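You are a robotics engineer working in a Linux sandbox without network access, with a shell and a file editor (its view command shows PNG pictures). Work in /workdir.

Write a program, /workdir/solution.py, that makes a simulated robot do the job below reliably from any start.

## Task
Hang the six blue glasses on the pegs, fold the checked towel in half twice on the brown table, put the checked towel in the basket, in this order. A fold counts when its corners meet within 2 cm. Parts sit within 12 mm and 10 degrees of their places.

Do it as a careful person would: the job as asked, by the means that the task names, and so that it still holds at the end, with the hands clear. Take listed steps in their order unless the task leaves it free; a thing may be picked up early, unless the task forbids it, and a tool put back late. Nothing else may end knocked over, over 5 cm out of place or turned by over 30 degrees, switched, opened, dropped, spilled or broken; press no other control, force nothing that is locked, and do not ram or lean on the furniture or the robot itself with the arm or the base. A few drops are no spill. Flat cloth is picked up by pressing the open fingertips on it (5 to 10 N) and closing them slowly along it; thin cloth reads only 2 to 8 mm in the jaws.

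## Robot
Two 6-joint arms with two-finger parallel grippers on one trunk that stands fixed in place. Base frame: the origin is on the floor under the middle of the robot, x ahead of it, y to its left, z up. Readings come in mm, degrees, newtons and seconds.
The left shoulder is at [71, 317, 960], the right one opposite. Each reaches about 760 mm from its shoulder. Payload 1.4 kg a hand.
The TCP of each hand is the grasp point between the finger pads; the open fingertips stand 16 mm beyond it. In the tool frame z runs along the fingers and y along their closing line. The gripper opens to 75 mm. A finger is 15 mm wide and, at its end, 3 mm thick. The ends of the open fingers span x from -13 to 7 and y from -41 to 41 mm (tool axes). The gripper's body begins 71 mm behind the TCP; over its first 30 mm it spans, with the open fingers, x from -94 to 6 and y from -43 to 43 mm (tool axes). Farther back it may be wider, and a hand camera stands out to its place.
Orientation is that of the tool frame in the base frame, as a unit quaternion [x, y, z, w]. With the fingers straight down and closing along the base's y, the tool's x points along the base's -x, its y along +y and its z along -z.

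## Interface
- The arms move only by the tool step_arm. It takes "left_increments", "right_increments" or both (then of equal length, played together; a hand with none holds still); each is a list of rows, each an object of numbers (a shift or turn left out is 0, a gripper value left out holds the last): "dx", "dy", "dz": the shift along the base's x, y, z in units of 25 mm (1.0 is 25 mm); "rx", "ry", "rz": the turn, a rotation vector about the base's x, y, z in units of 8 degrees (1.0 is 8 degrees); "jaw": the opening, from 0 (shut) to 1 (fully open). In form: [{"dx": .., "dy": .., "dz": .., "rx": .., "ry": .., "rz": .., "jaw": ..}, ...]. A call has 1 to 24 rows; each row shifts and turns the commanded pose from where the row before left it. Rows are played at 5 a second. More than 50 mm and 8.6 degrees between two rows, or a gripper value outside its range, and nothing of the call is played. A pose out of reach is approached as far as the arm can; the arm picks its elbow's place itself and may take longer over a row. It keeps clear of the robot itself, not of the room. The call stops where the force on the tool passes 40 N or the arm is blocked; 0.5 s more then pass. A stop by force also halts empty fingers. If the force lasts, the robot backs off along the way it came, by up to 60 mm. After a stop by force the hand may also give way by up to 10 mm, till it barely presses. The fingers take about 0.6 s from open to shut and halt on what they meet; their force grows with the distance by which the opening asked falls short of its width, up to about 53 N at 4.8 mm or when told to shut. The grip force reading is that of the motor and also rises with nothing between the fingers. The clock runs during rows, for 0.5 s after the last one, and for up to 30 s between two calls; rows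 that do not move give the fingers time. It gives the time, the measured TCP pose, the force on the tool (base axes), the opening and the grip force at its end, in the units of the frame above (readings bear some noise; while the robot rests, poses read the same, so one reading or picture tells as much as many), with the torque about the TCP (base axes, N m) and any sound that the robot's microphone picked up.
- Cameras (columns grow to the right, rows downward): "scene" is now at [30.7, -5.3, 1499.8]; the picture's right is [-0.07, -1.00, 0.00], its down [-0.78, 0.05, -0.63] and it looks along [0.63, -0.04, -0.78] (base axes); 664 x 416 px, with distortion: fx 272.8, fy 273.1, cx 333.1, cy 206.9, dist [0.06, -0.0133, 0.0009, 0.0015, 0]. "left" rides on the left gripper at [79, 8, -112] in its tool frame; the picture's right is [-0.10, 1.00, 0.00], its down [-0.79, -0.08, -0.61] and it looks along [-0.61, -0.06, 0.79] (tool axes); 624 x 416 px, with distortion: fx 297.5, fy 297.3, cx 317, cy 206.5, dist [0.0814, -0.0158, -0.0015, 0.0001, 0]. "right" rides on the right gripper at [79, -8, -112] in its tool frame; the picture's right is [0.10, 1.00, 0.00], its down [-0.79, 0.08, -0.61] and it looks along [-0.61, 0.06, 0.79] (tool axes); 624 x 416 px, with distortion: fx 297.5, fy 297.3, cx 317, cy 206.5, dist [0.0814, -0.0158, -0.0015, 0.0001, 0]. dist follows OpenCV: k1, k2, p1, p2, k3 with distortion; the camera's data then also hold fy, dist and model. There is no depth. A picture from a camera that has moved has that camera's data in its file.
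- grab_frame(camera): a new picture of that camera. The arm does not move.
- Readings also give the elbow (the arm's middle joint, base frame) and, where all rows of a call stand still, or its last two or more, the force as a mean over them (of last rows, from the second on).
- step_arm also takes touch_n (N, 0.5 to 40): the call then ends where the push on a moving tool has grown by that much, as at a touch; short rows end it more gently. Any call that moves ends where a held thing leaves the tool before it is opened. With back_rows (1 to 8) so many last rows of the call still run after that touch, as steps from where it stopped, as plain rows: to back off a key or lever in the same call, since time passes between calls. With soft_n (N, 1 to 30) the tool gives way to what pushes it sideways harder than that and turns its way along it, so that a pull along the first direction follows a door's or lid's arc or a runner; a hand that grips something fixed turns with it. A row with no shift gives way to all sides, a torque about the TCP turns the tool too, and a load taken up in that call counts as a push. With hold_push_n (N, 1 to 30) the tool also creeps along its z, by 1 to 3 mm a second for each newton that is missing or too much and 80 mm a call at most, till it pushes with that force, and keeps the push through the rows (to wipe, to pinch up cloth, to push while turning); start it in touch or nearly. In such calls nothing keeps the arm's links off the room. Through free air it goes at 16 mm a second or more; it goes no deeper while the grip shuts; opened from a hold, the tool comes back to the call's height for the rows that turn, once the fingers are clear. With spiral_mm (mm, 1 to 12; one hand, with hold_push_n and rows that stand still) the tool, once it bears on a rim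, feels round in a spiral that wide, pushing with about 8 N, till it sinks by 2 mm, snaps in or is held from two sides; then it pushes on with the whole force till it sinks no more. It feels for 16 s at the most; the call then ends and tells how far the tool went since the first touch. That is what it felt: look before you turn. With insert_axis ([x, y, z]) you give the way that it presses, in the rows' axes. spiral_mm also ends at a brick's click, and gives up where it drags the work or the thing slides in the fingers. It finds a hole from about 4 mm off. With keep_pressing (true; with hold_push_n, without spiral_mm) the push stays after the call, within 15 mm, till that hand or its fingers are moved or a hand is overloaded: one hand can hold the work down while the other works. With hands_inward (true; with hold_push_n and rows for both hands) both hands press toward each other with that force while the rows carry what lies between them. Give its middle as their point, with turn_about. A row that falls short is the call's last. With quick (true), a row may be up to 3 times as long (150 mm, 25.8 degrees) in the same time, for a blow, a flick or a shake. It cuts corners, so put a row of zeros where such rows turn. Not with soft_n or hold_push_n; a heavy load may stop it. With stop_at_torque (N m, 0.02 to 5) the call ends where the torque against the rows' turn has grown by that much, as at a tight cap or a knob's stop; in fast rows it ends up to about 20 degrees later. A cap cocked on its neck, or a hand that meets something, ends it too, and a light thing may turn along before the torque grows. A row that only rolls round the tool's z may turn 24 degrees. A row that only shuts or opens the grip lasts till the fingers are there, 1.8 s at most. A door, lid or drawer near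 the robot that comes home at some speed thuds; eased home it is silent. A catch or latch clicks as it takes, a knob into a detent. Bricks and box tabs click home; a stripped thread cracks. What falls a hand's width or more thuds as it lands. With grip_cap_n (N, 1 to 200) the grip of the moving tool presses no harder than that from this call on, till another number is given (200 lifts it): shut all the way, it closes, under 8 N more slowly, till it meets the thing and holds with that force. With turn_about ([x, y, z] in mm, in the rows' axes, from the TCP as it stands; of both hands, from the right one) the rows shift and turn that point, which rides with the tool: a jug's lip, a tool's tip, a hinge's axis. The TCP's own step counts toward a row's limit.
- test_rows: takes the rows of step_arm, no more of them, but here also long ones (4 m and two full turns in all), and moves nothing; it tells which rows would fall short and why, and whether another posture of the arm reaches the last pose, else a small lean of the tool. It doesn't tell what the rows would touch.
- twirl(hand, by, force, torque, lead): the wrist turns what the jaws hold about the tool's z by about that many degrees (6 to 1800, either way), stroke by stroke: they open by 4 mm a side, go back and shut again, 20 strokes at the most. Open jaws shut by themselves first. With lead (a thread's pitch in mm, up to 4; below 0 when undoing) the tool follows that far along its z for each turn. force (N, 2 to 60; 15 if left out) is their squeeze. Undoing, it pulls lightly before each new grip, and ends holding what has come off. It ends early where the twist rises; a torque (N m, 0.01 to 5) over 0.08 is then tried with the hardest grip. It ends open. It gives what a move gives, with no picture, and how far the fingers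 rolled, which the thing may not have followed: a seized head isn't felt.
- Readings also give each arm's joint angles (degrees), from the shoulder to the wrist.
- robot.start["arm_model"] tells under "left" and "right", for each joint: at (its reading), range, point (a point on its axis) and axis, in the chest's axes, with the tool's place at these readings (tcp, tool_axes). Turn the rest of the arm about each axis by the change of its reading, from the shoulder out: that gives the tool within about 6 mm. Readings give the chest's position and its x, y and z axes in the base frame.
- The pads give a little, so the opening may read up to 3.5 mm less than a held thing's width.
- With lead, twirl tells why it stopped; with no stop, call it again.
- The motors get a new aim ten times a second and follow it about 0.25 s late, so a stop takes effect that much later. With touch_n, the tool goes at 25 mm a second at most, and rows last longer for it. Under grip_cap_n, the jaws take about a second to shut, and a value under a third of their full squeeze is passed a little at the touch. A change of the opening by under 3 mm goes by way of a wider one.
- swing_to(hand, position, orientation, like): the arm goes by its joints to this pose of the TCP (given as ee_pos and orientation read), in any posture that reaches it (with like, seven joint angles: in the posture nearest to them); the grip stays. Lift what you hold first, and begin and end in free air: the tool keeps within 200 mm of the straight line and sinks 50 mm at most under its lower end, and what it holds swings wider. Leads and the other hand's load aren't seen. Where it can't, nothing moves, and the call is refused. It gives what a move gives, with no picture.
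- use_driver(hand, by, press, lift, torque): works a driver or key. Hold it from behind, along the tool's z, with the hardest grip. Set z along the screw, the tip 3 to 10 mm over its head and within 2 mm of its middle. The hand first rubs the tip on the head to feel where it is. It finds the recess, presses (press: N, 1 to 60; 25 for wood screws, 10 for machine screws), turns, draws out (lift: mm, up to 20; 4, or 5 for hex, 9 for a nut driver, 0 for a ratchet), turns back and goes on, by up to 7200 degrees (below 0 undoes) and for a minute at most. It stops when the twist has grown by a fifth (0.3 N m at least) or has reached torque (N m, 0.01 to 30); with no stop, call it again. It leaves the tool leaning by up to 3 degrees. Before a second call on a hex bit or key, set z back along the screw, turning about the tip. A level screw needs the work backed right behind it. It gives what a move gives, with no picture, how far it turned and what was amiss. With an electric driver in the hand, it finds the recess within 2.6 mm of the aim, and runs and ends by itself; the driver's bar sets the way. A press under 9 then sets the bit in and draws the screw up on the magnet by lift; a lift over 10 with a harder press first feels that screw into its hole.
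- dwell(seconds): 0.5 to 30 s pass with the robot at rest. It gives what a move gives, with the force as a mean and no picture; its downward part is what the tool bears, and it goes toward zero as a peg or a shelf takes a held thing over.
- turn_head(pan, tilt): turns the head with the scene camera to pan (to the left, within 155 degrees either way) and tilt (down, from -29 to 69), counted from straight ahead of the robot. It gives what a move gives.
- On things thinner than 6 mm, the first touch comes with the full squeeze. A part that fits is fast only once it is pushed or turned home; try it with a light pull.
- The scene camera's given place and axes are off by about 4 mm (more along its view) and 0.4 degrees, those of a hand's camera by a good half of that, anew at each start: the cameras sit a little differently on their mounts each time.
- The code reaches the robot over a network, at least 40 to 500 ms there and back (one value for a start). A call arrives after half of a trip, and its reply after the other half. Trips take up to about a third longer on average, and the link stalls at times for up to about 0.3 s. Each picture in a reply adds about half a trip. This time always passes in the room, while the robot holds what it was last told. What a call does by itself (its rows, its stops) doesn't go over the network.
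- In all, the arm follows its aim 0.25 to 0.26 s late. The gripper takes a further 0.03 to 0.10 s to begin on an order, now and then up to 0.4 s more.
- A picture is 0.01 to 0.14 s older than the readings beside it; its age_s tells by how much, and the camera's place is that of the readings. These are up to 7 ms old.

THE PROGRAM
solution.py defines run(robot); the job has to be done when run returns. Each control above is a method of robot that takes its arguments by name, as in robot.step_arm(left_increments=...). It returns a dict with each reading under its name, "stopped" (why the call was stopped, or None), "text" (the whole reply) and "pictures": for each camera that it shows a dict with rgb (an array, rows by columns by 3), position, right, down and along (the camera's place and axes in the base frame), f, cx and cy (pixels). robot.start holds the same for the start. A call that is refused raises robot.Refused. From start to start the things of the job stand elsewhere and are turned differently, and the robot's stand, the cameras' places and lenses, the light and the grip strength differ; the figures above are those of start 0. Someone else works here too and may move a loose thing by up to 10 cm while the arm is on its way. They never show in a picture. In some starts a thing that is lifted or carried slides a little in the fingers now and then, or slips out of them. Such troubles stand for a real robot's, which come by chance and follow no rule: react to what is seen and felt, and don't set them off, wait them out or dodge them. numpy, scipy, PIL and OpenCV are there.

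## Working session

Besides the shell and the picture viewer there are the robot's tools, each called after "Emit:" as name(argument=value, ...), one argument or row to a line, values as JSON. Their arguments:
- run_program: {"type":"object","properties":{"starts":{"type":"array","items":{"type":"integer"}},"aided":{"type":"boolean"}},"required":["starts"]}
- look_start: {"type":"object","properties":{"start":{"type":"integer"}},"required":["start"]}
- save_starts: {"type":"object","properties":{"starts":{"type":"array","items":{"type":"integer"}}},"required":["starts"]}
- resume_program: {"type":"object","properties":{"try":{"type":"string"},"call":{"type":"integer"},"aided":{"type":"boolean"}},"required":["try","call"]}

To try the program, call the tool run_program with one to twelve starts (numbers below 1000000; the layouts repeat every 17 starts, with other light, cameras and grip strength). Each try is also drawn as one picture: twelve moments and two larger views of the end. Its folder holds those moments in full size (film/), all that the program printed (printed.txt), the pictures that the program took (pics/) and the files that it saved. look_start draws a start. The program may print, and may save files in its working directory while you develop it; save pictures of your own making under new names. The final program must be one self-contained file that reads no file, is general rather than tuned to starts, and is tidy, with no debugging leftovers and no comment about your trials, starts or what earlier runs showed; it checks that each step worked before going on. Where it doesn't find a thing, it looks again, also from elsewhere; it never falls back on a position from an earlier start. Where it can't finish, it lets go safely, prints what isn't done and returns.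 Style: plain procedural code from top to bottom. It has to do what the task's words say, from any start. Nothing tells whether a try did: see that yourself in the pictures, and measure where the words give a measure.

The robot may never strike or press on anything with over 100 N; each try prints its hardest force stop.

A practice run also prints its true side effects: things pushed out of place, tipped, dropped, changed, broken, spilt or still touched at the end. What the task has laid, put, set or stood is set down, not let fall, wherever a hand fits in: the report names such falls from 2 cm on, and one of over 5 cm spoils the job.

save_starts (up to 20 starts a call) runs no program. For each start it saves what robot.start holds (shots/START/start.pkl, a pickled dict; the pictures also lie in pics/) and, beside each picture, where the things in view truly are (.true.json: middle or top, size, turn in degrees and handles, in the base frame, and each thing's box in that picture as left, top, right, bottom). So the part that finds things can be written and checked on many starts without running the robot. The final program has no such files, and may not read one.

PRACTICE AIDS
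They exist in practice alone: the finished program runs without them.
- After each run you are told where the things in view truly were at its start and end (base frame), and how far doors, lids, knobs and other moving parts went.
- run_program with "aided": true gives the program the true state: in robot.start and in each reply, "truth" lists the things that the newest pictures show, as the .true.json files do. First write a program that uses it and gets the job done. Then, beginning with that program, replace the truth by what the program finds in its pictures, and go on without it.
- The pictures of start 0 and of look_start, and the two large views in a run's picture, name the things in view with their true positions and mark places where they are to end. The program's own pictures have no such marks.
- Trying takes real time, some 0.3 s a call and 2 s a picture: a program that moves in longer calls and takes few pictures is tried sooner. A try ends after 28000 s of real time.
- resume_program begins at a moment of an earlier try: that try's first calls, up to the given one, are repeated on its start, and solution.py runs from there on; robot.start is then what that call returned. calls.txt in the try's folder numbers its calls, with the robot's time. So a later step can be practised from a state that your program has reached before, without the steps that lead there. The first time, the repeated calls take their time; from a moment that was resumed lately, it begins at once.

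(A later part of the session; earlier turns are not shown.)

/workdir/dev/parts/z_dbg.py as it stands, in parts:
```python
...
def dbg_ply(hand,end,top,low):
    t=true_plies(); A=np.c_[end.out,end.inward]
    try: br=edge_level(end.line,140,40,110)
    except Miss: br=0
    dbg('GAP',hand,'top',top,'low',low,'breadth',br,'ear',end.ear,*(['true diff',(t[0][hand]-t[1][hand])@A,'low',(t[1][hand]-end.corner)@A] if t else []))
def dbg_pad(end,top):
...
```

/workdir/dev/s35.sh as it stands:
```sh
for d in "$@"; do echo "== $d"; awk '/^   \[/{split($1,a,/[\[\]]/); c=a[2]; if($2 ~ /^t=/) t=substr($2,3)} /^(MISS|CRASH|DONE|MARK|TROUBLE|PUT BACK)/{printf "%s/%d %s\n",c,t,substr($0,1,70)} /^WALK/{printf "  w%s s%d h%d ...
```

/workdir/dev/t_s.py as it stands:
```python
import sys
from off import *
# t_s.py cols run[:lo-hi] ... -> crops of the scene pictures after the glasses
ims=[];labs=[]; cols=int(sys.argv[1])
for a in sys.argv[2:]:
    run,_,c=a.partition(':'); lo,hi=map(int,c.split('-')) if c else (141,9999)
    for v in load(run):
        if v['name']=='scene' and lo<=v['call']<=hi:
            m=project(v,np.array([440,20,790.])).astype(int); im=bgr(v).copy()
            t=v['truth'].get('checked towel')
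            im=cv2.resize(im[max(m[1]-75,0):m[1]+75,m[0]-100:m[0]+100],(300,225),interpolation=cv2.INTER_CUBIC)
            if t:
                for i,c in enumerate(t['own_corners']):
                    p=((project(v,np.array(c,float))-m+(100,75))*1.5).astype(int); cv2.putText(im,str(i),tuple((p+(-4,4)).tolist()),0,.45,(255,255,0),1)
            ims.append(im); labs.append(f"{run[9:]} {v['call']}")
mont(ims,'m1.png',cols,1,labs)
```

```bash
cd /workdir/runs; sed -i 's/SUB (FOLD2|BASKET)/SUB (pad|BASKET)/' ../dev/s35.sh; bash ../dev/s35.sh 036_* | cut -c1-230
```

```text
== 036_start175
140/245 MARK glasses call 140
  w0 s264 h161  w1 s224 h255  w2 s304 h329 {344 245 0.75} [flat 41]211/400 MISS the towel does not lie flat
  w0 s301 h345 {358 249 0.80} [flat 18]236/454 MISS the towel does not lie flat
  w0 s338 h333 {374 249 0.82}259/504 MISS an edge of the towel is not to be seen
  w0 s304 h365 {380 255 0.86} [flat 0] {376 149 0.50} [flat 1] g g {197 141 0.24} pad:20 pad:23 pad:21 BASKET:133384/770 MISS the towel is not in the basket
 {199 154 0.25}400/807 MISS the towel does not lie as it should
  w0 s185 h189  w1 s155 h93449/915 MISS the fingers met something above the table
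  w0 s229 h323  w1 s188 h260  w2 s306 h242  w3 s185 h250  w4 s296 h344 {360 268 0.79}569/1191 MISS an edge of the towel is not to be seen
570/1195 TROUBLE Trouble('late')
== 036_start176
142/234 MARK glasses call 142
  w0 s272 h200  w1 s222 h243  w2 s306 h342 {364 279 0.87} [flat 17]215/380 MISS the towel does not lie flat
225/400 MISS the towel is not in the fingers
  w0 s315 h367 {378 219 0.77} [flat -3] {375 157 0.49} [flat -2] g g {228 173 0.30} pad:237295/554 MISS the corners of the second fold do not meet
 {329 184 0.44}310/588 MISS the towel does not lie as it should
  w0 s302 h340 {379 249 0.83} [flat 7]337/640 MISS the towel does not lie flat
  w0 s318 h362 {389 247 0.85} [flat 2] {381 157 0.51} [flat -5] g g {235 161 0.30}403/784 MISS the towel does not lie as it should
 {237 168 0.29}417/817 MISS the towel does not lie as it should
426/835 MISS stopped in row 7 (left hand): the held thing left the tool; the c
440/862 MISS stopped in row 7 (left hand): the held thing left the tool; the c
  w0 s208 h76  w1 s125 h8  w2 s252 h257  w3 s203 h316  w4 s185 h247 {331 279 0.78}554/1108 MISS the towel does not lie as it should
554/1108 TROUBLE Trouble('late')
== 036_start177
57/79 MISS the glass does not go on its peg
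57/79 PUT BACK
160/245 MARK glasses call 160
  w0 s241 h277  w1 s176 h226  w2 s285 h311  w3 s204 h270  w4 s278 h363 {371 252 0.83} [flat 7] {375 152 0.51} [flat 0] g g {190 145 0.25} pad:31 pad:27 pad:36 BASKET:304376/671 MISS the towel is not in the basket
 {345 200 0.44}390/702 MISS the towel does not lie as it should
  w0 s264 h340  w1 s186 h211  w2 s302 h335 {370 253 0.84} [flat 15]457/845 MISS the towel does not lie flat
  w0 s303 h362 {375 243 0.83} [flat 15]483/896 MISS the towel does not lie flat
  w0 s333 h349 {375 256 0.86} [flat 7] {387 155 0.53} [flat -9]523/982 MISS the towel does not lie flat
524/985 TROUBLE Trouble('late')
== 036_start178
37/46 MISS the fingers met something beside the glass
134/206 MISS stopped in row 4 (left hand): the held thing left the tool; the c
156/241 MARK glasses call 156
  w0 s249 h67  w1 s214 h270  w2 s303 h327 {340 256 0.79}223/377 MISS the towel does not lie as it should
232/394 MISS the towel is not in the fingers
  w0 s290 h355 {376 235 0.77} [flat 10]259/451 MISS the towel does not lie flat
  w0 s308 h371 {383 240 0.82} [flat 1] {379 146 0.51} [flat -2] g g {201 137 0.26} pad:46 BASKET:34 {204 150 0.26} pad:34351/648 DONE 648.9 18.28
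 {358 154 0.36}366/684 MISS the towel does not lie as it should
  w0 s304 h299  w1 s161 h110  w2 s298 h337 {362 249 0.78} [flat 23]436/824 MISS the towel does not lie flat
  w0 s308 h332 {351 240 0.77} [flat 40]461/877 MISS the towel does not lie flat
  w0 s313 h305486/936 MISS there is no room for the hand
489/944 TROUBLE Trouble('late')
== 036_start179
138/206 MARK glasses call 138
  w0 s305 h66  w1 s230 h244  w2 s317 h355 {371 269 0.86} [flat 15]220/375 MISS the towel does not lie flat
  w0 s332 h364 {386 253 0.89} [flat 0] {378 150 0.51} [flat -3] g g {190 139 0.25} pad:20 pad:15 pad:37 BASKET:25 {197 141 0.23} pad:25345/619 DONE 619.0 12.15
 {320 162 0.41}361/653 MISS the towel does not lie as it should
  w0 s332 h308  w1 s167 h200  w2 s284 h181431/793 MISS there is no room for the hand
  w0 s297 h265  w1 s194 h247  w2 s269 h318  w3 s178 h253  w4 s225 h279 {298 232 0.57}543/1028 MISS the towel does not lie as it should
543/1028 TROUBLE Trouble('late')
== 036_start180
142/251 MARK glasses call 142
  w0 s246 h201  w1 s214 h246  w2 s318 h357 {380 260 0.86} [flat 4] {384 163 0.52} [flat -10] g g {218 155 0.28} pad:68262/531 MISS the corners of the second fold do not meet
 {356 154 0.43}277/569 MISS the towel does not lie as it should
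  w0 s292 h290 {377 129 0.34}298/619 MISS the towel does not lie as it should
  w0 s316 h270  w1 s163 h206  w2 s283 h333  w3 s204 h265  w4 s270 h310 {342 247 0.76}409/868 MISS the towel does not lie as it should
  w0 s292 h329 {363 257 0.76} [flat 20]434/922 MISS the towel does not lie flat
435/926 TROUBLE Trouble('late')
== 036_start181
139/222 MARK glasses call 139
  w0 s266 h51  w1 s217 h268  w2 s309 h331 {340 232 0.72}217/382 MISS the towel does not lie as it should
  w0 s305 h339 {351 245 0.77} [flat 33]241/432 MISS the towel does not lie flat
  w0 s306 h319 {337 273 0.80}264/482 MISS the towel does not lie as it should
  w0 s288 h365 {360 249 0.79} [flat 26]289/535 MISS the towel does not lie flat
  w0 s333 h339 {379 257 0.87}313/586 MISS an edge of the towel is not to be seen
  w0 s309 h351 {377 248 0.85} [flat 8] {376 146 0.50} [flat -4] g g {238 177 0.30}381/734 MISS the towel does not lie as it should
 {372 217 0.54}396/767 MISS the towel does not lie as it should
  w0 s331 h357 {382 250 0.79} [flat 0]422/819 MISS the towel does not lie flat
  w0 s320 h365 {380 247 0.87} [flat -3] {378 146 0.50} [flat -5] g g {187 138 0.24} pad:18 pad:12 pad:23 BASKET:16 {205 150 0.25} pad:16553/1082 DONE 1082.1 15.36
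554/1084 TROUBLE Trouble('late')
== 036_start182
137/216 MARK glasses call 137
  w0 s299 h212  w1 s221 h254  w2 s304 h332 {340 260 0.81}208/356 MISS the towel does not lie as it should
  w0 s295 h330 {364 262 0.85} [flat 26]233/404 MISS the towel does not lie flat
  w0 s303 h339 {355 264 0.84} [flat 32]259/456 MISS the towel does not lie flat
  w0 s302 h336 {365 256 0.83} [flat 26]284/506 MISS the towel does not lie flat
  w0 s311 h343 {353 261 0.84} [flat 29]309/556 MISS the towel does not lie flat
  w0 s304 h336 {351 258 0.82} [flat 28]334/606 MISS the towel does not lie flat
  w0 s315 h346 {368 265 0.83} [flat 23]360/658 MISS the towel does not lie flat
  w0 s328 h367 {394 246 0.82} [flat 0] {381 152 0.50} [flat 0] g g {202 142 0.26} pad:45 BASKET:43447/840 MISS the towel is not in the basket
 {318 178 0.42}462/873 MISS the towel does not lie as it should
  w0 s200 h297  w1 s174 h268  w2 s306 h362 {377 259 0.89} [flat 5]544/1051 CRASH Traceback (most recent call last):
547/1060 TROUBLE Trouble('late')
== 036_start183
139/229 MARK glasses call 139
  w0 s304 h32  w1 s197 h250  w2 s282 h329  w3 s188 h211  w4 s305 h357 {376 254 0.86} [flat 4] {380 147 0.50} [flat 0] g g {255 176 0.32}295/569 MISS the towel does not lie as it should
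 {355 146 0.38}310/602 MISS the towel does not lie as it should
  w0 s314 h350 {402 163 0.40}333/649 MISS the towel does not lie as it should
  w0 s356 h166  w1 s132 h216 {343 247 0.73}379/747 MISS the towel does not lie as it should
383/756 MISS the arms would touch each other
  w0 s265 h316  w1 s192 h251 {339 274 0.80}431/863 MISS the towel does not lie as it should
  w0 s289 h282  w1 s174 h141  w2 s253 h313  w3 s154 h203  w4 s251 h276 {332 259 0.64}542/1103 MISS the towel does not lie as it should
542/1103 TROUBLE Trouble('late')
== 036_start184
138/225 MARK glasses call 138
  w0 s300 h68  w1 s221 h269  w2 s286 h338 {351 270 0.81} [flat 30]210/381 MISS the towel does not lie flat
  w0 s313 h370 {378 259 0.91} [flat 0] {378 150 0.50} [flat -2] g g {207 139 0.26} pad:42 BASKET:318297/573 MISS the towel is not in the basket
305/588 MISS stopped in row 7 (right hand): the held thing left the tool; the 
 {346 143 0.41}323/626 MISS the towel does not lie as it should
  w0 s277 h324 {352 99 0.25}345/673 MISS the towel does not lie as it should
  w0 s298 h286  w1 s115 h148  w2 s271 h331  w3 s208 h236  w4 s273 h349 {373 260 0.84} [flat 7] {394 150 0.52} [flat -16]474/952 MISS the towel does not lie flat
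475/955 TROUBLE Trouble('late')
== 036_start185
141/216 MARK glasses call 141
  w0 s303 h23  w1 s202 h240  w2 s312 h348 {371 250 0.81} [flat 22]222/383 MISS the towel does not lie flat
  w0 s316 h366 {383 264 0.91} [flat 0] {375 152 0.51} [flat 0] g g {188 138 0.24} pad:21 pad:34 pad:33 BASKET:165 {241 168 0.30}349/624 MISS the towel does not lie as it should
 {333 167 0.42}364/658 MISS the towel does not lie as it should
  w0 s266 h304 {349 112 0.27}387/706 MISS the towel does not lie as it should
  w0 s311 h286  w1 s162 h198  w2 s277 h273  w3 s243 h257  w4 s308 h340 {361 258 0.81} [flat 21]500/943 MISS the towel does not lie flat
501/947 TROUBLE Trouble('late')
== 036_start186
47/79 MISS the glass does not go on its peg
47/79 PUT BACK
52/92 PUT BACK
56/101 PUT BACK
111/209 MISS stopped in row 4 (left hand): the held thing left the tool; the c
172/330 MISS the glass is not in the fingers
193/373 MARK glasses call 193
  w0 s300 h335 {358 271 0.83} [flat 20]230/454 MISS the towel does not lie flat
241/479 MISS the towel is not in the fingers
  w0 s325 h367 {379 257 0.87} [flat 1] {376 150 0.51} [flat -2] g g {205 145 0.26} pad:40316/662 MISS stopped in row 7 (right hand): the force on the tool passed its l
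 {357 154 0.44}334/703 MISS the towel does not lie as it should
  w0 s285 h15  w1 s219 h207  w2 s298 h358 {364 234 0.72}402/858 MISS an edge of the towel is not to be seen
  w0 s330 h367 {386 263 0.91} [flat 5] {382 149 0.51} [flat -4] g g {190 143 0.25} pad:9 pad:15 pad:32 BASKET:42528/1137 MISS the towel is not in the basket
528/1137 TROUBLE Trouble('late')
```

```bash
cd /workdir/runs; for d in 036_*; do echo "== $d"; grep -E "^(SUB|PAD|scoop|PINCH \{'(left|right)': [0-9.]+\}$|DONE|OVERH|VARIANT goal|MISS|NO SM|BASKET)" $d/log.txt | awk '/^scoop left/{p=1} p{print} /^(DONE|MISS)/{p=0}' | grep -vE "^SUB (pad|released|over)" | sed -E 's/, /,/g; s/ top [0-9.]+$//; s/ az .* thick/ thick/; s/spread/s/; s/^SUB //' | cut -c1-130 ; done
```

```text
== 036_start175
scoop left thick 2.4
before [[4,2,1],[15,373,1],[7,-4,1],[24,372,1]] s 378
PINCH {'left': 3.5}
scooped [[18,21,46],[11,368,1],[18,16,27],[21,368,1]] s 353
VARIANT goal 16
pulled [[9,365,49],[1,2,1],[4,368,26],[12,-2,1]] s 371
smoothed [[13,-23,11],[11,-22,1],[12,-8,19],[11,-3,1]] s 20
PAD top [-0.5  5.9] ear 0.58 breadth 127.55 0 length 188.15 185.42
OVERHANG [-7.7 20.1]
scoop right thick 6.0
before [[5,-4,11],[3,-2,1],[6,11,19],[5,16,1]] s 20
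PINCH {'right': 3.3}
scooped [[2,39,50],[19,21,22],[6,52,54],[6,16,3]] s 36
ARC [[2,98,90],[8,80,70],[3,103,90],[6,16,4]] s 87
smoothed [[-1,-3,6],[17,-4,1],[-5,0,7],[5,16,1]] s 23
PAD top [-1.3  0.8] ear 3.33 breadth 131.45 128.37 length 185.74 182.46
scoop right thick 4.0
before [[6,-1,6],[24,-1,1],[2,2,7],[13,19,1]] s 23
PINCH {'right': 4.6}
scooped [[17,28,44],[32,38,21],[9,28,48],[14,37,23]] s 25
ARC [[18,79,90],[35,83,67],[10,83,94],[18,80,69]] s 25
smoothed [[5,13,3],[22,14,1],[1,14,4],[8,29,1]] s 21
PAD top [-1.3 -4.5] ear 0.53 breadth 129.76 131.6 length 179.61 175.77
scoop right thick 4.0
before [[8,-4,3],[25,-2,1],[4,-3,4],[10,13,1]] s 21
PINCH {'right': 5.3}
scooped [[22,25,31],[19,42,25],[9,27,43],[6,26,1]] s 21
lifted [[19,-4,94],[19,10,84],[5,6,103],[-20,16,1]] s 43
smoothed [[5,-9,5],[24,28,5],[-11,-8,6],[-41,115,16]] s 133
BASKET [[12,-296,5],[37,-261,5],[-4,-292,6],[-14,-166,16]] s 133
BASKET frame 224.84 168.87 area 0.29 filled 0.8 False
MISS the towel is not in the basket
== 036_start176
scoop left thick 2.4
before [[44,374,1],[2,0,1],[153,16,1],[82,341,2]] s 378
PINCH {'left': 2.3}
scooped [[41,371,1],[6,19,8],[151,15,1],[82,341,2]] s 377
VARIANT goal 16
pulled [[-1,4,1],[6,372,10],[155,325,1],[62,8,2]] s 369
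smoothed [[0,-11,1],[-10,10,14],[140,176,1],[63,3,2]] s 237
PAD top [14.9 16.8] ear 9.39 breadth 140.97 0 length 184.89 202.74
OVERHANG [ 9.  14.7]
MISS the corners of the second fold do not meet
scoop left thick 2.4
before [[19,365,7],[-3,0,1],[47,376,1],[17,39,8]] s 384
PINCH {'left': 9.7}
scooped [[17,363,7],[-5,10,28],[44,374,1],[12,43,2]] s 372
VARIANT goal 8
pulled [[2,18,7],[-17,390,21],[44,-11,1],[2,339,13]] s 403
smoothed [[2,5,5],[-1,5,7],[44,-11,1],[-26,162,12]] s 183
MISS the towel does not lie as it should
== 036_start177
scoop left thick 2.4
before [[0,-1,1],[15,369,13],[54,353,18],[19,19,1]] s 371
PINCH {'left': 2.4}
scooped [[20,15,45],[8,356,11],[47,342,18],[17,31,20]] s 341
VARIANT goal 8
pulled [[0,361,52],[2,6,11],[41,16,18],[2,347,23]] s 356
smoothed [[7,-39,3],[7,-26,1],[32,-24,3],[15,-9,17]] s 31
PAD top [-0.3  3.6] ear 0.82 breadth 138.77 0 length 184.47 186.95
OVERHANG [-3.3 36.5]
scoop right thick 8.5
before [[3,-3,3],[4,10,1],[29,9,3],[13,26,17]] s 31
PINCH {'right': 3.5}
scooped [[9,30,23],[5,27,1],[29,29,1],[14,38,32]] s 24
ARC [[5,74,68],[5,27,1],[29,28,2],[9,87,73]] s 61
smoothed [[10,10,8],[2,27,1],[28,28,1],[10,17,15]] s 27
PAD top [ -2.9 -11.4] ear 5.23 breadth 133.65 151.09 length 172.45 171.44
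scoop right thick 8.5
before [[11,-11,8],[3,7,1],[29,4,1],[10,-4,15]] s 27
PINCH {'right': 3.7}
scooped [[6,26,28],[0,24,1],[26,16,2],[4,31,41]] s 26
ARC [[-11,82,63],[0,22,1],[26,16,2],[-9,84,80]] s 71
smoothed [[7,-6,5],[-2,22,1],[26,15,1],[-3,-1,11]] s 36
PAD top [-1.6 21.7] ear 16.11 breadth 145.54 0 length 181.33 180.58
scoop right thick 6.0
before [[28,5,5],[19,30,1],[47,33,1],[19,6,11]] s 36
PINCH {'right': 3.5}
scooped [[41,40,20],[20,43,1],[47,40,3],[37,42,49]] s 27
lifted [[34,7,79],[25,32,1],[48,38,3],[35,18,107]] s 33
smoothed [[28,23,6],[-48,302,1],[-38,303,15],[33,9,17]] s 304
BASKET [[113,-278,6],[44,-6,1],[54,-4,15],[119,-291,17]] s 304
BASKET frame 324.99 144.85 area 0.37 filled 0.82 False
MISS the towel is not in the basket
== 036_start178
scoop left thick 2.4
before [[20,375,3],[6,0,1],[26,379,1],[26,16,1]] s 380
PINCH {'left': 2.3}
scooped [[11,363,1],[27,27,53],[26,377,2],[19,28,26]] s 350
VARIANT goal 16
pulled [[7,9,1],[11,357,57],[22,-7,2],[3,361,27]] s 368
smoothed [[6,9,1],[12,4,8],[22,-6,2],[14,40,20]] s 46
PAD top [-4.4 -3.1] ear 10.54 breadth 131.97 0 length 195.12 196.33
OVERHANG [4.6 0.9]
scoop right thick 4.0
before [[10,10,1],[17,6,8],[26,-4,2],[18,42,20]] s 46
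PINCH {'right': 4.0}
scooped [[10,37,39],[15,54,47],[44,33,20],[15,61,29]] s 40
lifted [[10,14,99],[15,30,103],[39,2,78],[19,40,82]] s 43
smoothed [[12,-11,13],[14,-9,15],[36,-6,5],[10,16,23]] s 34
BASKET [[26,-291,13],[27,-289,15],[50,-285,5],[23,-264,23]] s 34
BASKET frame 204.4 149.39 area 0.26 filled 0.87 True
PAD top [-1.7 -6.3] ear 13.05 breadth 136.15 0 length 201.91 197.77
DONE 648.9 18.28
== 036_start179
scoop left thick 2.4
before [[1,2,4],[14,372,6],[1,-1,1],[18,373,4]] s 376
PINCH {'left': 3.5}
scooped [[7,30,47],[10,369,7],[10,13,27],[16,370,6]] s 358
VARIANT goal 16
pulled [[0,355,49],[-1,7,8],[-2,372,24],[6,1,7]] s 371
smoothed [[3,6,6],[0,6,4],[4,20,19],[6,0,2]] s 20
PAD top [ 2.1 16.1] ear 3.55 breadth 134.02 0 length 187.21 186.55
OVERHANG [-1.2  2.1]
scoop right thick 6.0
before [[2,8,6],[-1,8,4],[3,22,19],[5,2,2]] s 20
PINCH {'right': 4.6}
scooped [[9,38,36],[14,25,23],[12,61,39],[18,23,25]] s 38
ARC [[0,93,75],[4,78,68],[7,112,72],[6,78,71]] s 34
smoothed [[-4,17,8],[0,10,2],[-6,19,17],[5,8,1]] s 15
PAD top [-0.7  8.5] ear 7.02 breadth 127.85 0 length 182.94 180.88
scoop right thick 4.0
before [[3,10,8],[6,3,2],[1,12,17],[11,1,1]] s 15
PINCH {'right': 4.4}
scooped [[10,34,45],[9,40,20],[11,67,46],[21,33,24]] s 35
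ARC [[10,86,87],[10,85,62],[9,116,83],[20,82,67]] s 36
smoothed [[1,3,4],[-5,14,1],[0,-1,17],[32,15,1]] s 37
PAD top [-1.  -2.6] ear 1.6 breadth 125.65 0 length 171.32 169.84
scoop right thick 8.5
before [[1,3,4],[-5,14,1],[0,-1,17],[32,15,1]] s 37
PINCH {'right': 4.6}
scooped [[12,28,52],[13,26,19],[19,58,63],[34,34,14]] s 32
lifted [[11,11,117],[11,-4,87],[18,42,116],[34,2,82]] s 47
smoothed [[-1,-15,20],[-2,-3,5],[-1,-12,31],[21,-3,5]] s 25
BASKET [[-41,-292,20],[-40,-280,5],[-40,-289,31],[-17,-283,5]] s 25
BASKET frame 198.02 141.05 area 0.23 filled 0.85 True
PAD top [7.4 9.6] ear 7.46 breadth 129.96 0 length 182.04 177.15
DONE 619.0 12.15
== 036_start180
scoop left thick 2.4
before [[11,6,12],[29,378,8],[60,385,1],[13,14,3]] s 384
PINCH {'left': 2.5}
scooped [[14,27,35],[19,363,8],[58,384,1],[24,21,9]] s 366
VARIANT goal 8
pulled [[5,362,44],[5,15,8],[46,-10,1],[-1,361,10]] s 373
smoothed [[30,-59,3],[1,5,6],[46,-11,1],[22,-25,14]] s 68
PAD top [11.1 17.3] ear 11.39 breadth 143.69 0 length 201.67 200.89
OVERHANG [-6.5 49.1]
MISS the corners of the second fold do not meet
== 036_start181
scoop left thick 2.4
before [[-3,2,6],[9,374,1],[-1,-1,1],[14,375,1]] s 378
PINCH {'left': 8.3}
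scooped [[14,19,41],[7,371,1],[15,15,22],[13,373,1]] s 358
VARIANT goal 16
pulled [[-2,364,51],[-5,8,1],[-5,374,21],[1,4,1]] s 370
smoothed [[4,15,7],[-5,8,1],[-36,191,1],[0,4,1]] s 189
MISS the towel does not lie as it should
scoop left thick 2.4
before [[10,376,1],[1,1,5],[5,2,1],[14,376,1]] s 375
PINCH {'left': 3.2}
scooped [[7,372,1],[17,22,37],[13,30,20],[13,375,1]] s 353
VARIANT goal 16
pulled [[-4,7,1],[4,364,39],[1,356,23],[1,3,1]] s 361
smoothed [[-4,5,1],[-5,4,14],[-6,21,19],[-1,3,1]] s 18
PAD top [2.5 6.2] ear 3.24 breadth 130.17 0 length 178.59 178.39
OVERHANG [ 2.5 -0.4]
scoop right thick 4.0
before [[-2,5,1],[-3,4,14],[-4,21,19],[1,3,1]] s 18
PINCH {'right': 4.0}
scooped [[16,32,30],[11,42,52],[14,54,50],[27,27,15]] s 29
ARC [[13,82,73],[6,93,94],[4,101,91],[24,77,62]] s 30
smoothed [[0,2,1],[-1,1,10],[-1,8,22],[9,2,1]] s 12
PAD top [ 2.5 -1.9] ear 6.31 breadth 128.99 127.68 length 177.09 172.29
scoop right thick 8.5
before [[2,4,1],[0,3,10],[1,10,22],[11,4,1]] s 12
PINCH {'right': 2.9}
scooped [[18,32,30],[18,35,39],[20,61,54],[13,7,1]] s 54
ARC [[30,87,84],[24,98,88],[30,128,95],[12,7,1]] s 121
smoothed [[20,9,4],[4,6,7],[-3,9,20],[4,7,1]] s 23
PAD top [ 1.8 -0.4] ear 5.91 breadth 128.64 0 length 177.31 173.47
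scoop right thick 4.0
before [[19,8,4],[3,5,7],[-4,8,20],[3,6,1]] s 23
PINCH {'right': 5.4}
scooped [[23,45,42],[-1,61,48],[6,69,63],[15,34,39]] s 36
lifted [[21,16,99],[2,38,103],[11,48,113],[8,15,98]] s 33
smoothed [[3,-22,5],[2,-22,17],[-5,-9,27],[-8,-16,5]] s 16
BASKET [[-56,-288,5],[-57,-288,17],[-60,-273,27],[-64,-279,5]] s 16
BASKET frame 204.82 149.52 area 0.25 filled 0.85 True
PAD top [12.4  9.1] ear 8.38 breadth 132.43 0 length 188.54 185.46
DONE 1082.1 15.36
== 036_start182
scoop left thick 2.4
before [[0,0,1],[22,370,3],[4,-5,1],[37,366,2]] s 376
PINCH {'left': 6.8}
scooped [[12,18,47],[20,367,3],[17,13,28],[36,364,3]] s 355
VARIANT goal 8
pulled [[-4,370,48],[4,9,5],[-7,371,19],[23,1,1]] s 370
smoothed [[2,10,23],[1,5,3],[3,42,16],[22,0,1]] s 45
PAD top [ 9.2 -6.4] ear 4.87 breadth 131.6 0 length 183.17 189.85
OVERHANG [-2.7 -8.5]
scoop right thick 6.0
before [[-1,2,23],[-1,-3,3],[-5,33,16],[20,-11,1]] s 45
PINCH {'right': 4.8}
scooped [[-9,61,38],[-7,31,41],[-14,44,23],[2,36,20]] s 31
lifted [[8,34,91],[2,5,99],[-3,27,75],[15,2,77]] s 34
smoothed [[9,-3,29],[14,-8,9],[2,32,22],[24,14,5]] s 43
BASKET [[22,-296,29],[28,-302,9],[12,-260,22],[36,-283,5]] s 43
BASKET frame 215.99 147.79 area 0.26 filled 0.84 False
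MISS the towel is not in the basket
== 036_start183
scoop left thick 2.4
before [[1,-3,5],[12,370,1],[14,375,1],[5,-2,1]] s 378
PINCH {'left': 7.5}
scooped [[1,30,45],[11,362,1],[14,373,1],[8,14,16]] s 359
VARIANT goal 8
pulled [[-1,382,44],[5,32,1],[42,-8,1],[-19,357,1]] s 392
smoothed [[2,0,1],[-2,26,1],[42,-8,1],[-60,194,1]] s 224
MISS the towel does not lie as it should
== 036_start184
scoop left thick 2.4
before [[29,376,10],[14,3,10],[15,-1,1],[34,372,4]] s 377
PINCH {'left': 3.4}
scooped [[24,369,10],[24,34,51],[24,14,27],[33,371,3]] s 358
VARIANT goal 8
pulled [[10,8,10],[15,359,53],[10,371,26],[19,3,2]] s 368
smoothed [[16,-12,1],[21,-42,1],[21,-31,21],[18,0,1]] s 42
PAD top [-0.4  2.4] ear 0.26 breadth 128.41 0 length 202.18 200.21
OVERHANG [-7.  38.8]
scoop right thick 4.0
before [[10,26,1],[14,-5,1],[14,6,21],[13,37,1]] s 42
PINCH {'right': 2.9}
scooped [[9,30,1],[22,20,18],[20,55,60],[12,38,1]] s 35
lifted [[9,30,1],[22,-9,80],[22,33,114],[12,38,1]] s 48
smoothed [[15,298,1],[10,7,5],[10,6,8],[21,323,2]] s 318
BASKET [[9,21,1],[-28,-265,5],[-28,-266,8],[18,45,2]] s 318
BASKET frame 319.83 162.07 area 0.39 filled 0.78 False
MISS the towel is not in the basket
== 036_start185
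scoop left thick 2.4
before [[10,0,3],[23,372,6],[12,0,1],[34,374,1]] s 376
PINCH {'left': 2.8}
scooped [[19,20,32],[19,366,4],[20,25,30],[33,373,1]] s 354
VARIANT goal 16
pulled [[4,365,34],[7,8,3],[2,357,31],[25,-4,1]] s 369
smoothed [[15,-18,10],[9,-4,4],[13,3,14],[22,-6,1]] s 21
PAD top [ 0.8 -7.2] ear 3.63 breadth 132.95 0 length 177.26 174.74
OVERHANG [-1. 12.]
scoop right thick 4.0
before [[13,-6,10],[9,8,4],[14,15,14],[22,6,1]] s 21
PINCH {'right': 4.8}
scooped [[34,25,32],[23,38,30],[27,59,47],[32,15,5]] s 44
ARC [[38,75,80],[27,88,75],[30,110,88],[28,12,3]] s 98
smoothed [[7,-12,2],[12,22,1],[9,-7,11],[19,9,1]] s 34
PAD top [ 1.2 21.7] ear 1.52 breadth 133.9 0 length 180.08 178.64
scoop right thick 4.0
before [[11,-5,2],[15,29,1],[13,0,11],[22,16,1]] s 34
PINCH {'right': 6.0}
scooped [[21,23,30],[11,47,18],[12,34,39],[22,23,4]] s 26
ARC [[21,74,76],[18,88,63],[14,85,82],[21,21,3]] s 67
smoothed [[6,3,1],[16,35,1],[9,6,10],[18,20,1]] s 33
PAD top [ 1.8 15.6] ear 1.88 breadth 136.14 0 length 171.97 171.15
scoop right thick 8.5
before [[13,-7,1],[23,24,1],[16,-4,10],[25,9,1]] s 33
PINCH {'right': 6.6}
scooped [[24,26,13],[15,45,14],[26,17,27],[27,27,1]] s 30
lifted [[26,-6,83],[18,10,77],[26,-9,99],[1,20,1]] s 39
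smoothed [[32,-13,5],[31,18,5],[15,-18,7],[-37,137,28]] s 165
BASKET [[86,-293,5],[90,-263,5],[68,-295,7],[47,-132,28]] s 165
BASKET frame 241.95 168.76 area 0.3 filled 0.77 True
MISS the towel does not lie as it should
== 036_start186
scoop left thick 2.4
before [[17,375,9],[6,12,30],[2,-1,1],[23,375,1]] s 378
PINCH {'left': 2.7}
scooped [[3,362,7],[3,42,50],[11,17,25],[21,373,1]] s 357
VARIANT goal 8
pulled [[-5,10,5],[0,335,47],[-11,371,13],[16,-4,1]] s 375
smoothed [[-5,5,2],[4,-35,1],[7,-24,10],[16,-4,1]] s 40
PAD top [11.3  9.6] ear 2.28 breadth 137.35 0 length 197.49 197.13
OVERHANG [-4.4 33.3]
scoop right thick 8.5
before [[-7,39,2],[0,-2,1],[4,9,10],[13,28,1]] s 40
MISS stopped in row 7 (right hand): the force on the tool passed its limit at 40 N (the readings are from after the stop); the com
scoop left thick 2.4
before [[-27,377,5],[0,8,3],[-3,-4,1],[-22,369,1]] s 384
PINCH {'left': 3.7}
scooped [[-32,372,6],[3,33,38],[11,20,32],[-23,368,1]] s 353
VARIANT goal 16
pulled [[-5,2,5],[13,352,38],[19,365,35],[3,4,1]] s 364
smoothed [[-5,1,4],[-4,6,8],[3,6,13],[3,4,1]] s 9
PAD top [-0.2  9.5] ear 1.59 breadth 133.39 0 length 181.61 183.78
OVERHANG [-1.1 -2.5]
scoop right thick 8.5
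before [[-6,-1,4],[-5,4,8],[2,4,13],[2,2,1]] s 9
PINCH {'right': 3.4}
scooped [[4,29,14],[1,37,19],[-5,48,41],[4,0,1]] s 48
ARC [[-1,85,68],[-7,90,57],[-14,106,70],[4,0,1]] s 106
smoothed [[-1,12,2],[-5,11,4],[-3,1,22],[4,-2,1]] s 15
PAD top [-3.9 -7.2] ear 14.0 breadth 129.99 130.45 length 166.42 0
scoop right thick 8.5
before [[6,23,2],[2,22,4],[1,12,22],[7,9,1]] s 15
PINCH {'right': 2.4}
scooped [[14,53,3],[8,50,14],[5,32,29],[18,41,1]] s 22
ARC [[4,51,4],[19,103,57],[17,100,80],[10,35,1]] s 68
smoothed [[3,21,1],[3,39,6],[-8,6,6],[9,33,1]] s 32
PAD top [-0.1 -4.4] ear 4.94 breadth 137.55 0 length 166.35 0
scoop right thick 4.0
before [[9,15,1],[7,33,6],[-1,1,6],[13,28,1]] s 32
PINCH {'right': 6.5}
scooped [[19,50,29],[20,59,37],[7,33,24],[25,52,26]] s 27
lifted [[13,19,85],[15,30,93],[0,3,85],[21,21,84]] s 29
smoothed [[21,-4,5],[18,12,13],[18,-30,8],[11,10,7]] s 42
BASKET [[44,-287,5],[49,-270,13],[28,-310,8],[42,-270,7]] s 42
BASKET frame 221.17 149.71 area 0.24 filled 0.76 False
MISS the towel is not in the basket
```

```bash
cd /workdir/runs; grep -A14 "^CRASH" 036_start182/log.txt | cut -c1-160; for d in 036_*; do echo "== $d"; grep -E "^(GAP|ENDS \{'left.*'right|FLAT|PINCH \{'left.*right)" $d/log.txt | awk '/^GAP/{if(prev)print prev; prev=""; print; next} /^PINCH/{prev=$0}' | sed -E 's/true diff/TRUE/' | cut -c1-130; done; cd ../dev; sed -i "s/03\[45\]_/036_/" t_tuck.py; python3 t_tuck.py
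```

```text
CRASH Traceback (most recent call last):
  File "solution.py", line 2005, in fold_and_stow
    if dbg_late(1): raise Trouble("late")  #DBG
                    ^^^^^^^^^^^^^^^^^^^^^
<run_path>.Trouble: late

   [545] t=1053.2 real=3540   l:[474.  164.5 848.9] off[-4.  -0.5 -3.1] rot[-0.3  0.8 -0.2] held[-0.3 -0.9 -1.9  1.1 -0.2 -0.7] F[-1.4, -0.2, -0.5] w44.5/0.0 r:
   [546] t=1055.3 real=3541   l:[476.9 166.1 938.2] off[-1.1  1.1 -3.8] rot[ 0.   0.4 -0.2] held[ 0.1 -0.9 -2.1  1.6  0.8  0. ] F[-0.3, -0.2, -1.7] w44.5/0.1 r:
   [547] t=1060.2 real=3547   l:[ 248.2  429.8 1000.4] off[-1.8 -0.2  0.4] rot[-0.1 -0.1  0.1] held[ 0.1 -0.7  0.8  0.8 -0.5  1. ] F[1.9, 0.3, 1.6] w44.5/0.0 r:
TROUBLE Trouble('late')
END real 3546.68
== 036_start175
PINCH {'left': 2.2, 'right': 2.0}
GAP left top [-0.5  1.7] low 0 breadth 135.31 ear 1.42 TRUE [-2.9  6.2] low [ 6.8 -3.8]
GAP right top [-1.7  0.6] low 0 breadth 134.27 ear 0.49 TRUE [-9.  -0.1] low [9.8 0.1]
== 036_start176
PINCH {'left': 2.5, 'right': 2.1}
GAP left top [-2.  -0.2] low 0 breadth 127.31 ear 3.43 TRUE [-151.1  -15.7] low [152.6  16.2]
GAP right top [0.3 0.5] low 0 breadth 134.99 ear 0.94 TRUE [-44.1 -25.3] low [44.8 27.8]
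PINCH {'left': 2.1, 'right': 2.1}
GAP left top [-0.4 -3.7] low 0 breadth 137.56 ear 0.54 TRUE [-20.1 -39.3] low [16.9 39. ]
GAP right top [ 1.3 12.8] low 0 breadth 144.56 ear 11.46 TRUE [-26.9  17. ] low [28.6 -4.4]
== 036_start177
PINCH {'left': 2.6, 'right': 7.7}
GAP left top [-1.2 -0. ] low 0 breadth 137.4 ear 0.08 TRUE [-19.  -19.3] low [19.4 18.8]
GAP right top [-0.6  4.8] low 0 breadth 139.83 ear 4.28 TRUE [-39.1  -9.7] low [41.9 14.8]
== 036_start178
PINCH {'left': 2.1, 'right': 2.1}
GAP left top [-1.1 -0.4] low 0 breadth 137.59 ear 0.99 TRUE [-20.4 -15.8] low [25.9 16.1]
GAP right top [-0.7  4.5] low 0 breadth 136.48 ear 2.48 TRUE [-6.   4.4] low [14.5 -3.2]
== 036_start179
PINCH {'left': 2.6, 'right': 2.2}
GAP left top [ 0.1 -0.5] low 0 breadth 134.83 ear 0.09 TRUE [0. 3.] low [ 0.7 -1. ]
GAP right top [-0.9  4.1] low 0 breadth 137.28 ear 3.9 TRUE [-3.9  1.4] low [4.2 3.4]
== 036_start180
PINCH {'left': 2.1, 'right': 2.1}
GAP left top [-6.1  0.7] low 0 breadth 133.48 ear 4.16 TRUE [-1.3 -7.9] low [12.8 14.4]
GAP right top [ 3.4 12. ] low 0 breadth 143.95 ear 8.43 TRUE [-30.5  13.6] low [36.  -7.8]
== 036_start181
PINCH {'left': 2.2, 'right': 1.8}
GAP left top [-0.   0.4] low 0 breadth 137.17 ear 2.36 TRUE [-1.9  3.2] low [-1.  -1.2]
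GAP right top [-0.6  9.3] low 0 breadth 138.11 ear 1.72 TRUE [-5.   2.4] low [0.2 4. ]
PINCH {'left': 2.2, 'right': 2.2}
GAP left top [-0.2  0.2] low 0 breadth 137.9 ear 4.78 TRUE [-4.  -0.9] low [5.  2.2]
GAP right top [-0.8  1.2] low 0 breadth 132.88 ear 0.8 TRUE [-4.   0.3] low [0.6 4.7]
== 036_start182
PINCH {'left': 2.0, 'right': 2.0}
GAP left top [-0.4  0.9] low 0 breadth 135.72 ear 1.14 TRUE [-3.9  5.2] low [ 4.  -4.7]
GAP right top [3.9 1.3] low 0 breadth 134.74 ear 2.98 TRUE [-15.2  -2.2] low [20.1  5.9]
== 036_start183
PINCH {'left': 2.0, 'right': 2.0}
GAP left top [-1.5  0.5] low 0 breadth 130.19 ear 2.23 TRUE [-4.  -0.9] low [ 5.3 -1.6]
GAP right top [2.7 3.5] low 0 breadth 133.49 ear 2.07 TRUE [-2.   5.1] low [ 7.  -0.3]
== 036_start184
PINCH {'left': 2.6, 'right': 2.7}
GAP left top [-0.4 -0.4] low 0 breadth 137.62 ear 4.55 TRUE [-0.8  4.1] low [15.  -0.6]
GAP right top [-0.8  1. ] low 0 breadth 134.71 ear 3.09 TRUE [-5.1 -2.6] low [15.8  3.2]
== 036_start185
PINCH {'left': 2.8, 'right': 2.6}
GAP left top [-0.4 -1.7] low 0 breadth 136.26 ear 2.09 TRUE [-2.   0.1] low [11.9 -0.5]
GAP right top [-0.2 -0.1] low 0 breadth 137.13 ear 2.63 TRUE [-10.8   4.2] low [18.9 -3.1]
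== 036_start186
PINCH {'left': 2.0, 'right': 2.0}
GAP left top [-1.8  3.4] low 0 breadth 137.77 ear 5.35 TRUE [ 4.6 12.6] low [ 1.9 -0.7]
GAP right top [-2.   0.2] low 0 breadth 138.83 ear 2.96 TRUE [-6.   1.5] low [3.6 1. ]
PINCH {'left': 2.0, 'right': 2.0}
GAP left top [ 0.2 11.2] low 0 breadth 136.01 ear 1.12 TRUE [ 3.3 11.4] low [-3.5 -3.7]
GAP right top [-0.4  0. ] low 0 breadth 137.91 ear 2.35 TRUE [-4.7 -7.6] low [1.9 9. ]
036 175 284 300 near 373 z[1. 1.] lack -0 { 3.0,  1.2} far in [54. -4.  5.] [96. 33. 22.] | top-low [-3.  6.] [-9. -0.] T372 L377 lack 1 { 1.4,  0.5} fr [377. 149.]
036 176 253 270 near 376 z[1. 1.] lack -3 { 0.9,  1.1} far in [149.  14.   3.] [102.  30.   2.] | top-low [-149.  -24.] [-41. -31.] T375 L335 lack -2 { 3.4,  0.9} fr [375. 157.]
036 176 363 379 near 368 z[ 3. 11.] lack 2 { 2.7,  2.7} far in [97. 43. 23.] [ 68. -14.   2.] | top-low [-18. -42.] [-27.  14.] T369 L341 lack -5 { 0.5,  11.5} fr [382. 158.]
036 177 275 291 near 368 z[ 1. 15.] lack 8 { 1.2,  7.7} far in [80. 46.  2.] [65. 65. 15.] | top-low [-18. -21.] [-39. -13.] T371 L337 lack 0 { 0.1,  4.3} fr [375. 153.]
036 177 506 523 near 353 z[1. 3.] lack 8 { 10.9,  1.2} far in [101. -28.  13.] [56. 13. 13.] | top-low [-30.  25.] [ -1. -12.] T366 L377 lack -10 { 21.4,  3.7} fr [387. 156.]
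036 178 284 301 near 377 z[1. 2.] lack 1 { 2.0,  0.3} far in [112.  60.   2.] [84. -3.  6.] | top-low [-21. -16.] [-6.  4.] T376 L363 lack -2 { 1.0,  2.5} fr [380. 146.]
036 179 242 258 near 367 z[9. 2.] lack 1 { 4.0,  7.1} far in [61. -7.  2.] [85. 13. 23.] | top-low [-0.  3.] [-4.  1.] T372 L376 lack -3 { 0.1,  3.9} fr [379. 151.]
036 180 221 237 near 363 z[1. 2.] lack 5 { 2.5,  2.0} far in [83.  6.  4.] [41. 59.  8.] | top-low [-1. -8.] [-31.  10.] T373 L375 lack -11 { 4.2,  8.4} fr [384. 164.]
036 181 339 356 near 346 z[5. 1.] lack 9 { 1.1,  13.3} far in [61.  0.  4.] [ 84. -21.   3.] | top-low [-2.  3.] [-5.  2.] T373 L378 lack -5 { 2.4,  1.7} fr [377. 147.]
036 181 448 465 near 373 z[2. 1.] lack -4 { 6.2,  0.5} far in [73.  8.  3.] [77.  7. 18.] | top-low [-4. -1.] [-4. -0.] T375 L374 lack -5 { 4.8,  0.8} fr [379. 147.]
036 182 384 400 near 369 z[1. 7.] lack 0 { 1.4,  5.5} far in [60. -3.  1.] [129.  21.   2.] | top-low [-5.  4.] [-15.  -1.] T371 L373 lack 0 { 1.1,  3.0} fr [381. 152.]
036 183 255 271 near 365 z[10.  1.] lack 5 { 2.9,  8.9} far in [65.  8.  3.] [48. 65.  1.] | top-low [-4. -1.] [-2.  5.] T373 L377 lack 0 { 2.2,  2.1} fr [381. 148.]
036 184 235 251 near 371 z[ 6. 10.] lack 0 { 2.9,  2.6} far in [55.  0.  4.] [47. 23. 34.] | top-low [-1.  4.] [-5. -3.] T373 L374 lack -3 { 4.6,  3.1} fr [378. 150.]
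036 184 457 474 near 357 z[1. 1.] lack 7 { 3.7,  12.1} far in [ 43. 104.   5.] [101. -10.  22.] | top-low [ 23. -19.] [-25.  17.] T373 L364 lack -16 { 14.1,  15.6} fr [395. 151.]
036 185 248 264 near 372 z[1. 1.] lack 0 { 2.3,  2.8} far in [59.  4.  5.] [31.  6. 17.] | top-low [-2. -0.] [-11.   3.] T373 L376 lack 1 { 2.1,  2.6} fr [375. 152.]
036 186 268 284 near 373 z[1. 1.] lack 1 { 5.2,  1.3} far in [111.  -9.  11.] [61. 15.  5.] | top-low [ 6. 12.] [-6.  0.] T364 L378 lack -3 { 5.3,  3.0} fr [377. 151.]
036 186 425 442 near 371 z[1. 2.] lack 5 { 2.7,  1.8} far in [ 64. -15.  22.] [61. 20.  9.] | top-low [ 4. 12.] [-4. -8.] T372 L376 lack -5 { 1.1,  2.3} fr [383. 149.]
```

```bash
cd /workdir/dev; python3 t_s.py 6 036_start182:141-385 >/dev/null; cd ../runs; grep -E "^(WALK|HANGS|stretch|chosen|middle|lift:|LENGTH|frame|FLAT|ENDS|MISS)" 036_start182/log.txt | cut -c1-210 | sed -n 22,100p
```

```text
lift: span 270.25 swing -52.01 twists [ 37. -61.] kept 1 lean 0
middle [336.2 -82.5] [ 2. -2.] cost 1.84
stretch 298.25 3.14
stretch 326.25 15.41
HANGS span 304.84 {'left': (1, 20), 'right': (0, 20)}
LENGTH 215.0
WALK 2 span 304.84 hem 332.1 held {'left': True, 'right': True} {'left': (array([288.8, 173.2]), True), 'right': (array([ 314.5, -157.9]), True)}
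frame 340.73 260.48 area 0.81 filled 0.94 -0.86
MISS the towel does not lie as it should
lift: span 295.19 swing -2.21 twists [-81.  73.] kept 1 lean 0
chosen {'left': (array([319.8, 158.9]), True, True), 'right': (array([ 335. , -134.8]), np.False_, True)}
middle [319.8 158.9] [ 0. -2.] cost 2.07
middle [ 335.  -134.8] [0. 0.] cost 0.0
stretch 323.19 31.05
HANGS span 295.19 {'left': (2, 21), 'right': (3, 47)}
LENGTH 251.0
WALK 0 span 295.19 hem 330.06 held {'left': True, 'right': np.False_} {'left': (array([339.9, 150.8]), np.False_), 'right': (array([ 346.1, -179.2]), True)}
frame 364.59 262.12 area 0.85 filled 0.92 0.84
ENDS {'left': 9.3, 'right': 3.3} {'left': [[12, 6]], 'right': [[6, 29]]}
FLAT lack 26.34
MISS the towel does not lie flat
lift: span 300.53 swing -1.99 twists [-74.  74.] kept 1 lean 0
chosen {'left': (array([365. , 132.7]), np.False_, True), 'right': (array([ 375.2, -167.4]), True, True)}
middle [365.  132.7] [2. 2.] cost 4.09
middle [ 375.2 -167.4] [0. 0.] cost 1.29
stretch 328.53 18.67
HANGS span 303.86 {'left': (1, 28), 'right': (0, 17)}
LENGTH 261.0
WALK 0 span 303.86 hem 339.79 held {'left': np.False_, 'right': True} {'left': (array([341.6, 185.6]), True), 'right': (array([ 363.9, -153.4]), np.False_)}
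frame 355.19 264.21 area 0.84 filled 0.93 1.33
ENDS {'left': 1.6, 'right': 12.2} {'left': [[4, -4]], 'right': [[16, 18]]}
FLAT lack 32.45
MISS the towel does not lie flat
lift: span 302.43 swing -1.86 twists [-84.  73.] kept 1 lean 0
chosen {'left': (array([369.2, 168.3]), True, True), 'right': (array([ 384.2, -132.2]), np.False_, True)}
middle [369.2 168.3] [0. 0.] cost 1.14
middle [ 384.2 -132.2] [0. 0.] cost 0.0
stretch 330.43 26.51
HANGS span 302.43 {'left': (2, 15), 'right': (3, 30)}
LENGTH 243.0
WALK 0 span 302.43 hem 336.72 held {'left': True, 'right': np.False_} {'left': (array([331.3, 145.4]), True), 'right': (array([ 356.1, -190.4]), np.False_)}
frame 365.4 256.31 area 0.83 filled 0.92 2.92
ENDS {'left': 8.9, 'right': 3.7} {'left': [[7, 4]], 'right': [[10, -7]]}
FLAT lack 26.53
MISS the towel does not lie flat
lift: span 311.62 swing -2.52 twists [-83.  75.] kept 1 lean 0
chosen {'left': (array([360.2, 140.9]), True, True), 'right': (array([ 377.5, -168.3]), np.False_, True)}
middle [360.2 140.9] [0. 0.] cost 0.0
middle [ 377.5 -168.3] [0. 0.] cost 2.54
stretch 339.62 29.23
HANGS span 311.62 {'left': (1, 17), 'right': (0, 31)}
LENGTH 245.0
WALK 0 span 311.62 hem 343.01 held {'left': True, 'right': np.False_} {'left': (array([328.1, 157.1]), True), 'right': (array([ 367.1, -183.7]), np.False_)}
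frame 353.39 261.27 area 0.84 filled 0.94 1.53
ENDS {'left': 1.6, 'right': 11.0} {'left': [[2, -2]], 'right': [[15, 1]]}
FLAT lack 29.09
MISS the towel does not lie flat
lift: span 304.79 swing -4.72 twists [-80.  73.] kept 1 lean 0
chosen {'left': (array([357.2, 142.4]), True, True), 'right': (array([ 385.3, -160. ]), np.False_, True)}
middle [357.2 142.4] [ 0. -2.] cost 2.0
middle [ 385.3 -160. ] [0. 0.] cost 0.0
stretch 332.79 27.39
HANGS span 304.79 {'left': (2, 19), 'right': (3, 29)}
LENGTH 243.0
WALK 0 span 304.79 hem 336.25 held {'left': True, 'right': np.False_} {'left': (array([329.1, 151.8]), True), 'right': (array([ 356.3, -183.3]), True)}
frame 351.96 258.86 area 0.82 filled 0.93 2.45
ENDS {'left': 1.4, 'right': 7.6} {'left': [[0, 0]], 'right': [[12, 3]]}
FLAT lack 28.46
MISS the towel does not lie flat
lift: span 315.43 swing -5.05 twists [-82.  83.] kept 1 lean 0
chosen {'left': (array([357.9, 140.8]), True, True), 'right': (array([ 385.1, -170.3]), True, True)}
middle [357.9 140.8] [0. 0.] cost 0.0
middle [ 385.1 -170.3] [0. 0.] cost 0.0
stretch 343.43 24.81
HANGS span 315.43 {'left': (1, 19), 'right': (0, 9)}
LENGTH 239.0
WALK 0 span 315.43 hem 346.79 held {'left': True, 'right': True} {'left': (array([317.9, 159.1]), True), 'right': (array([ 359.6, -185.2]), np.False_)}
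frame 368.75 265.46 area 0.83 filled 0.88 3.43
ENDS {'left': 1.0, 'right': 2.4} {'left': [[2, -2]], 'right': [[15, -13]]}
```

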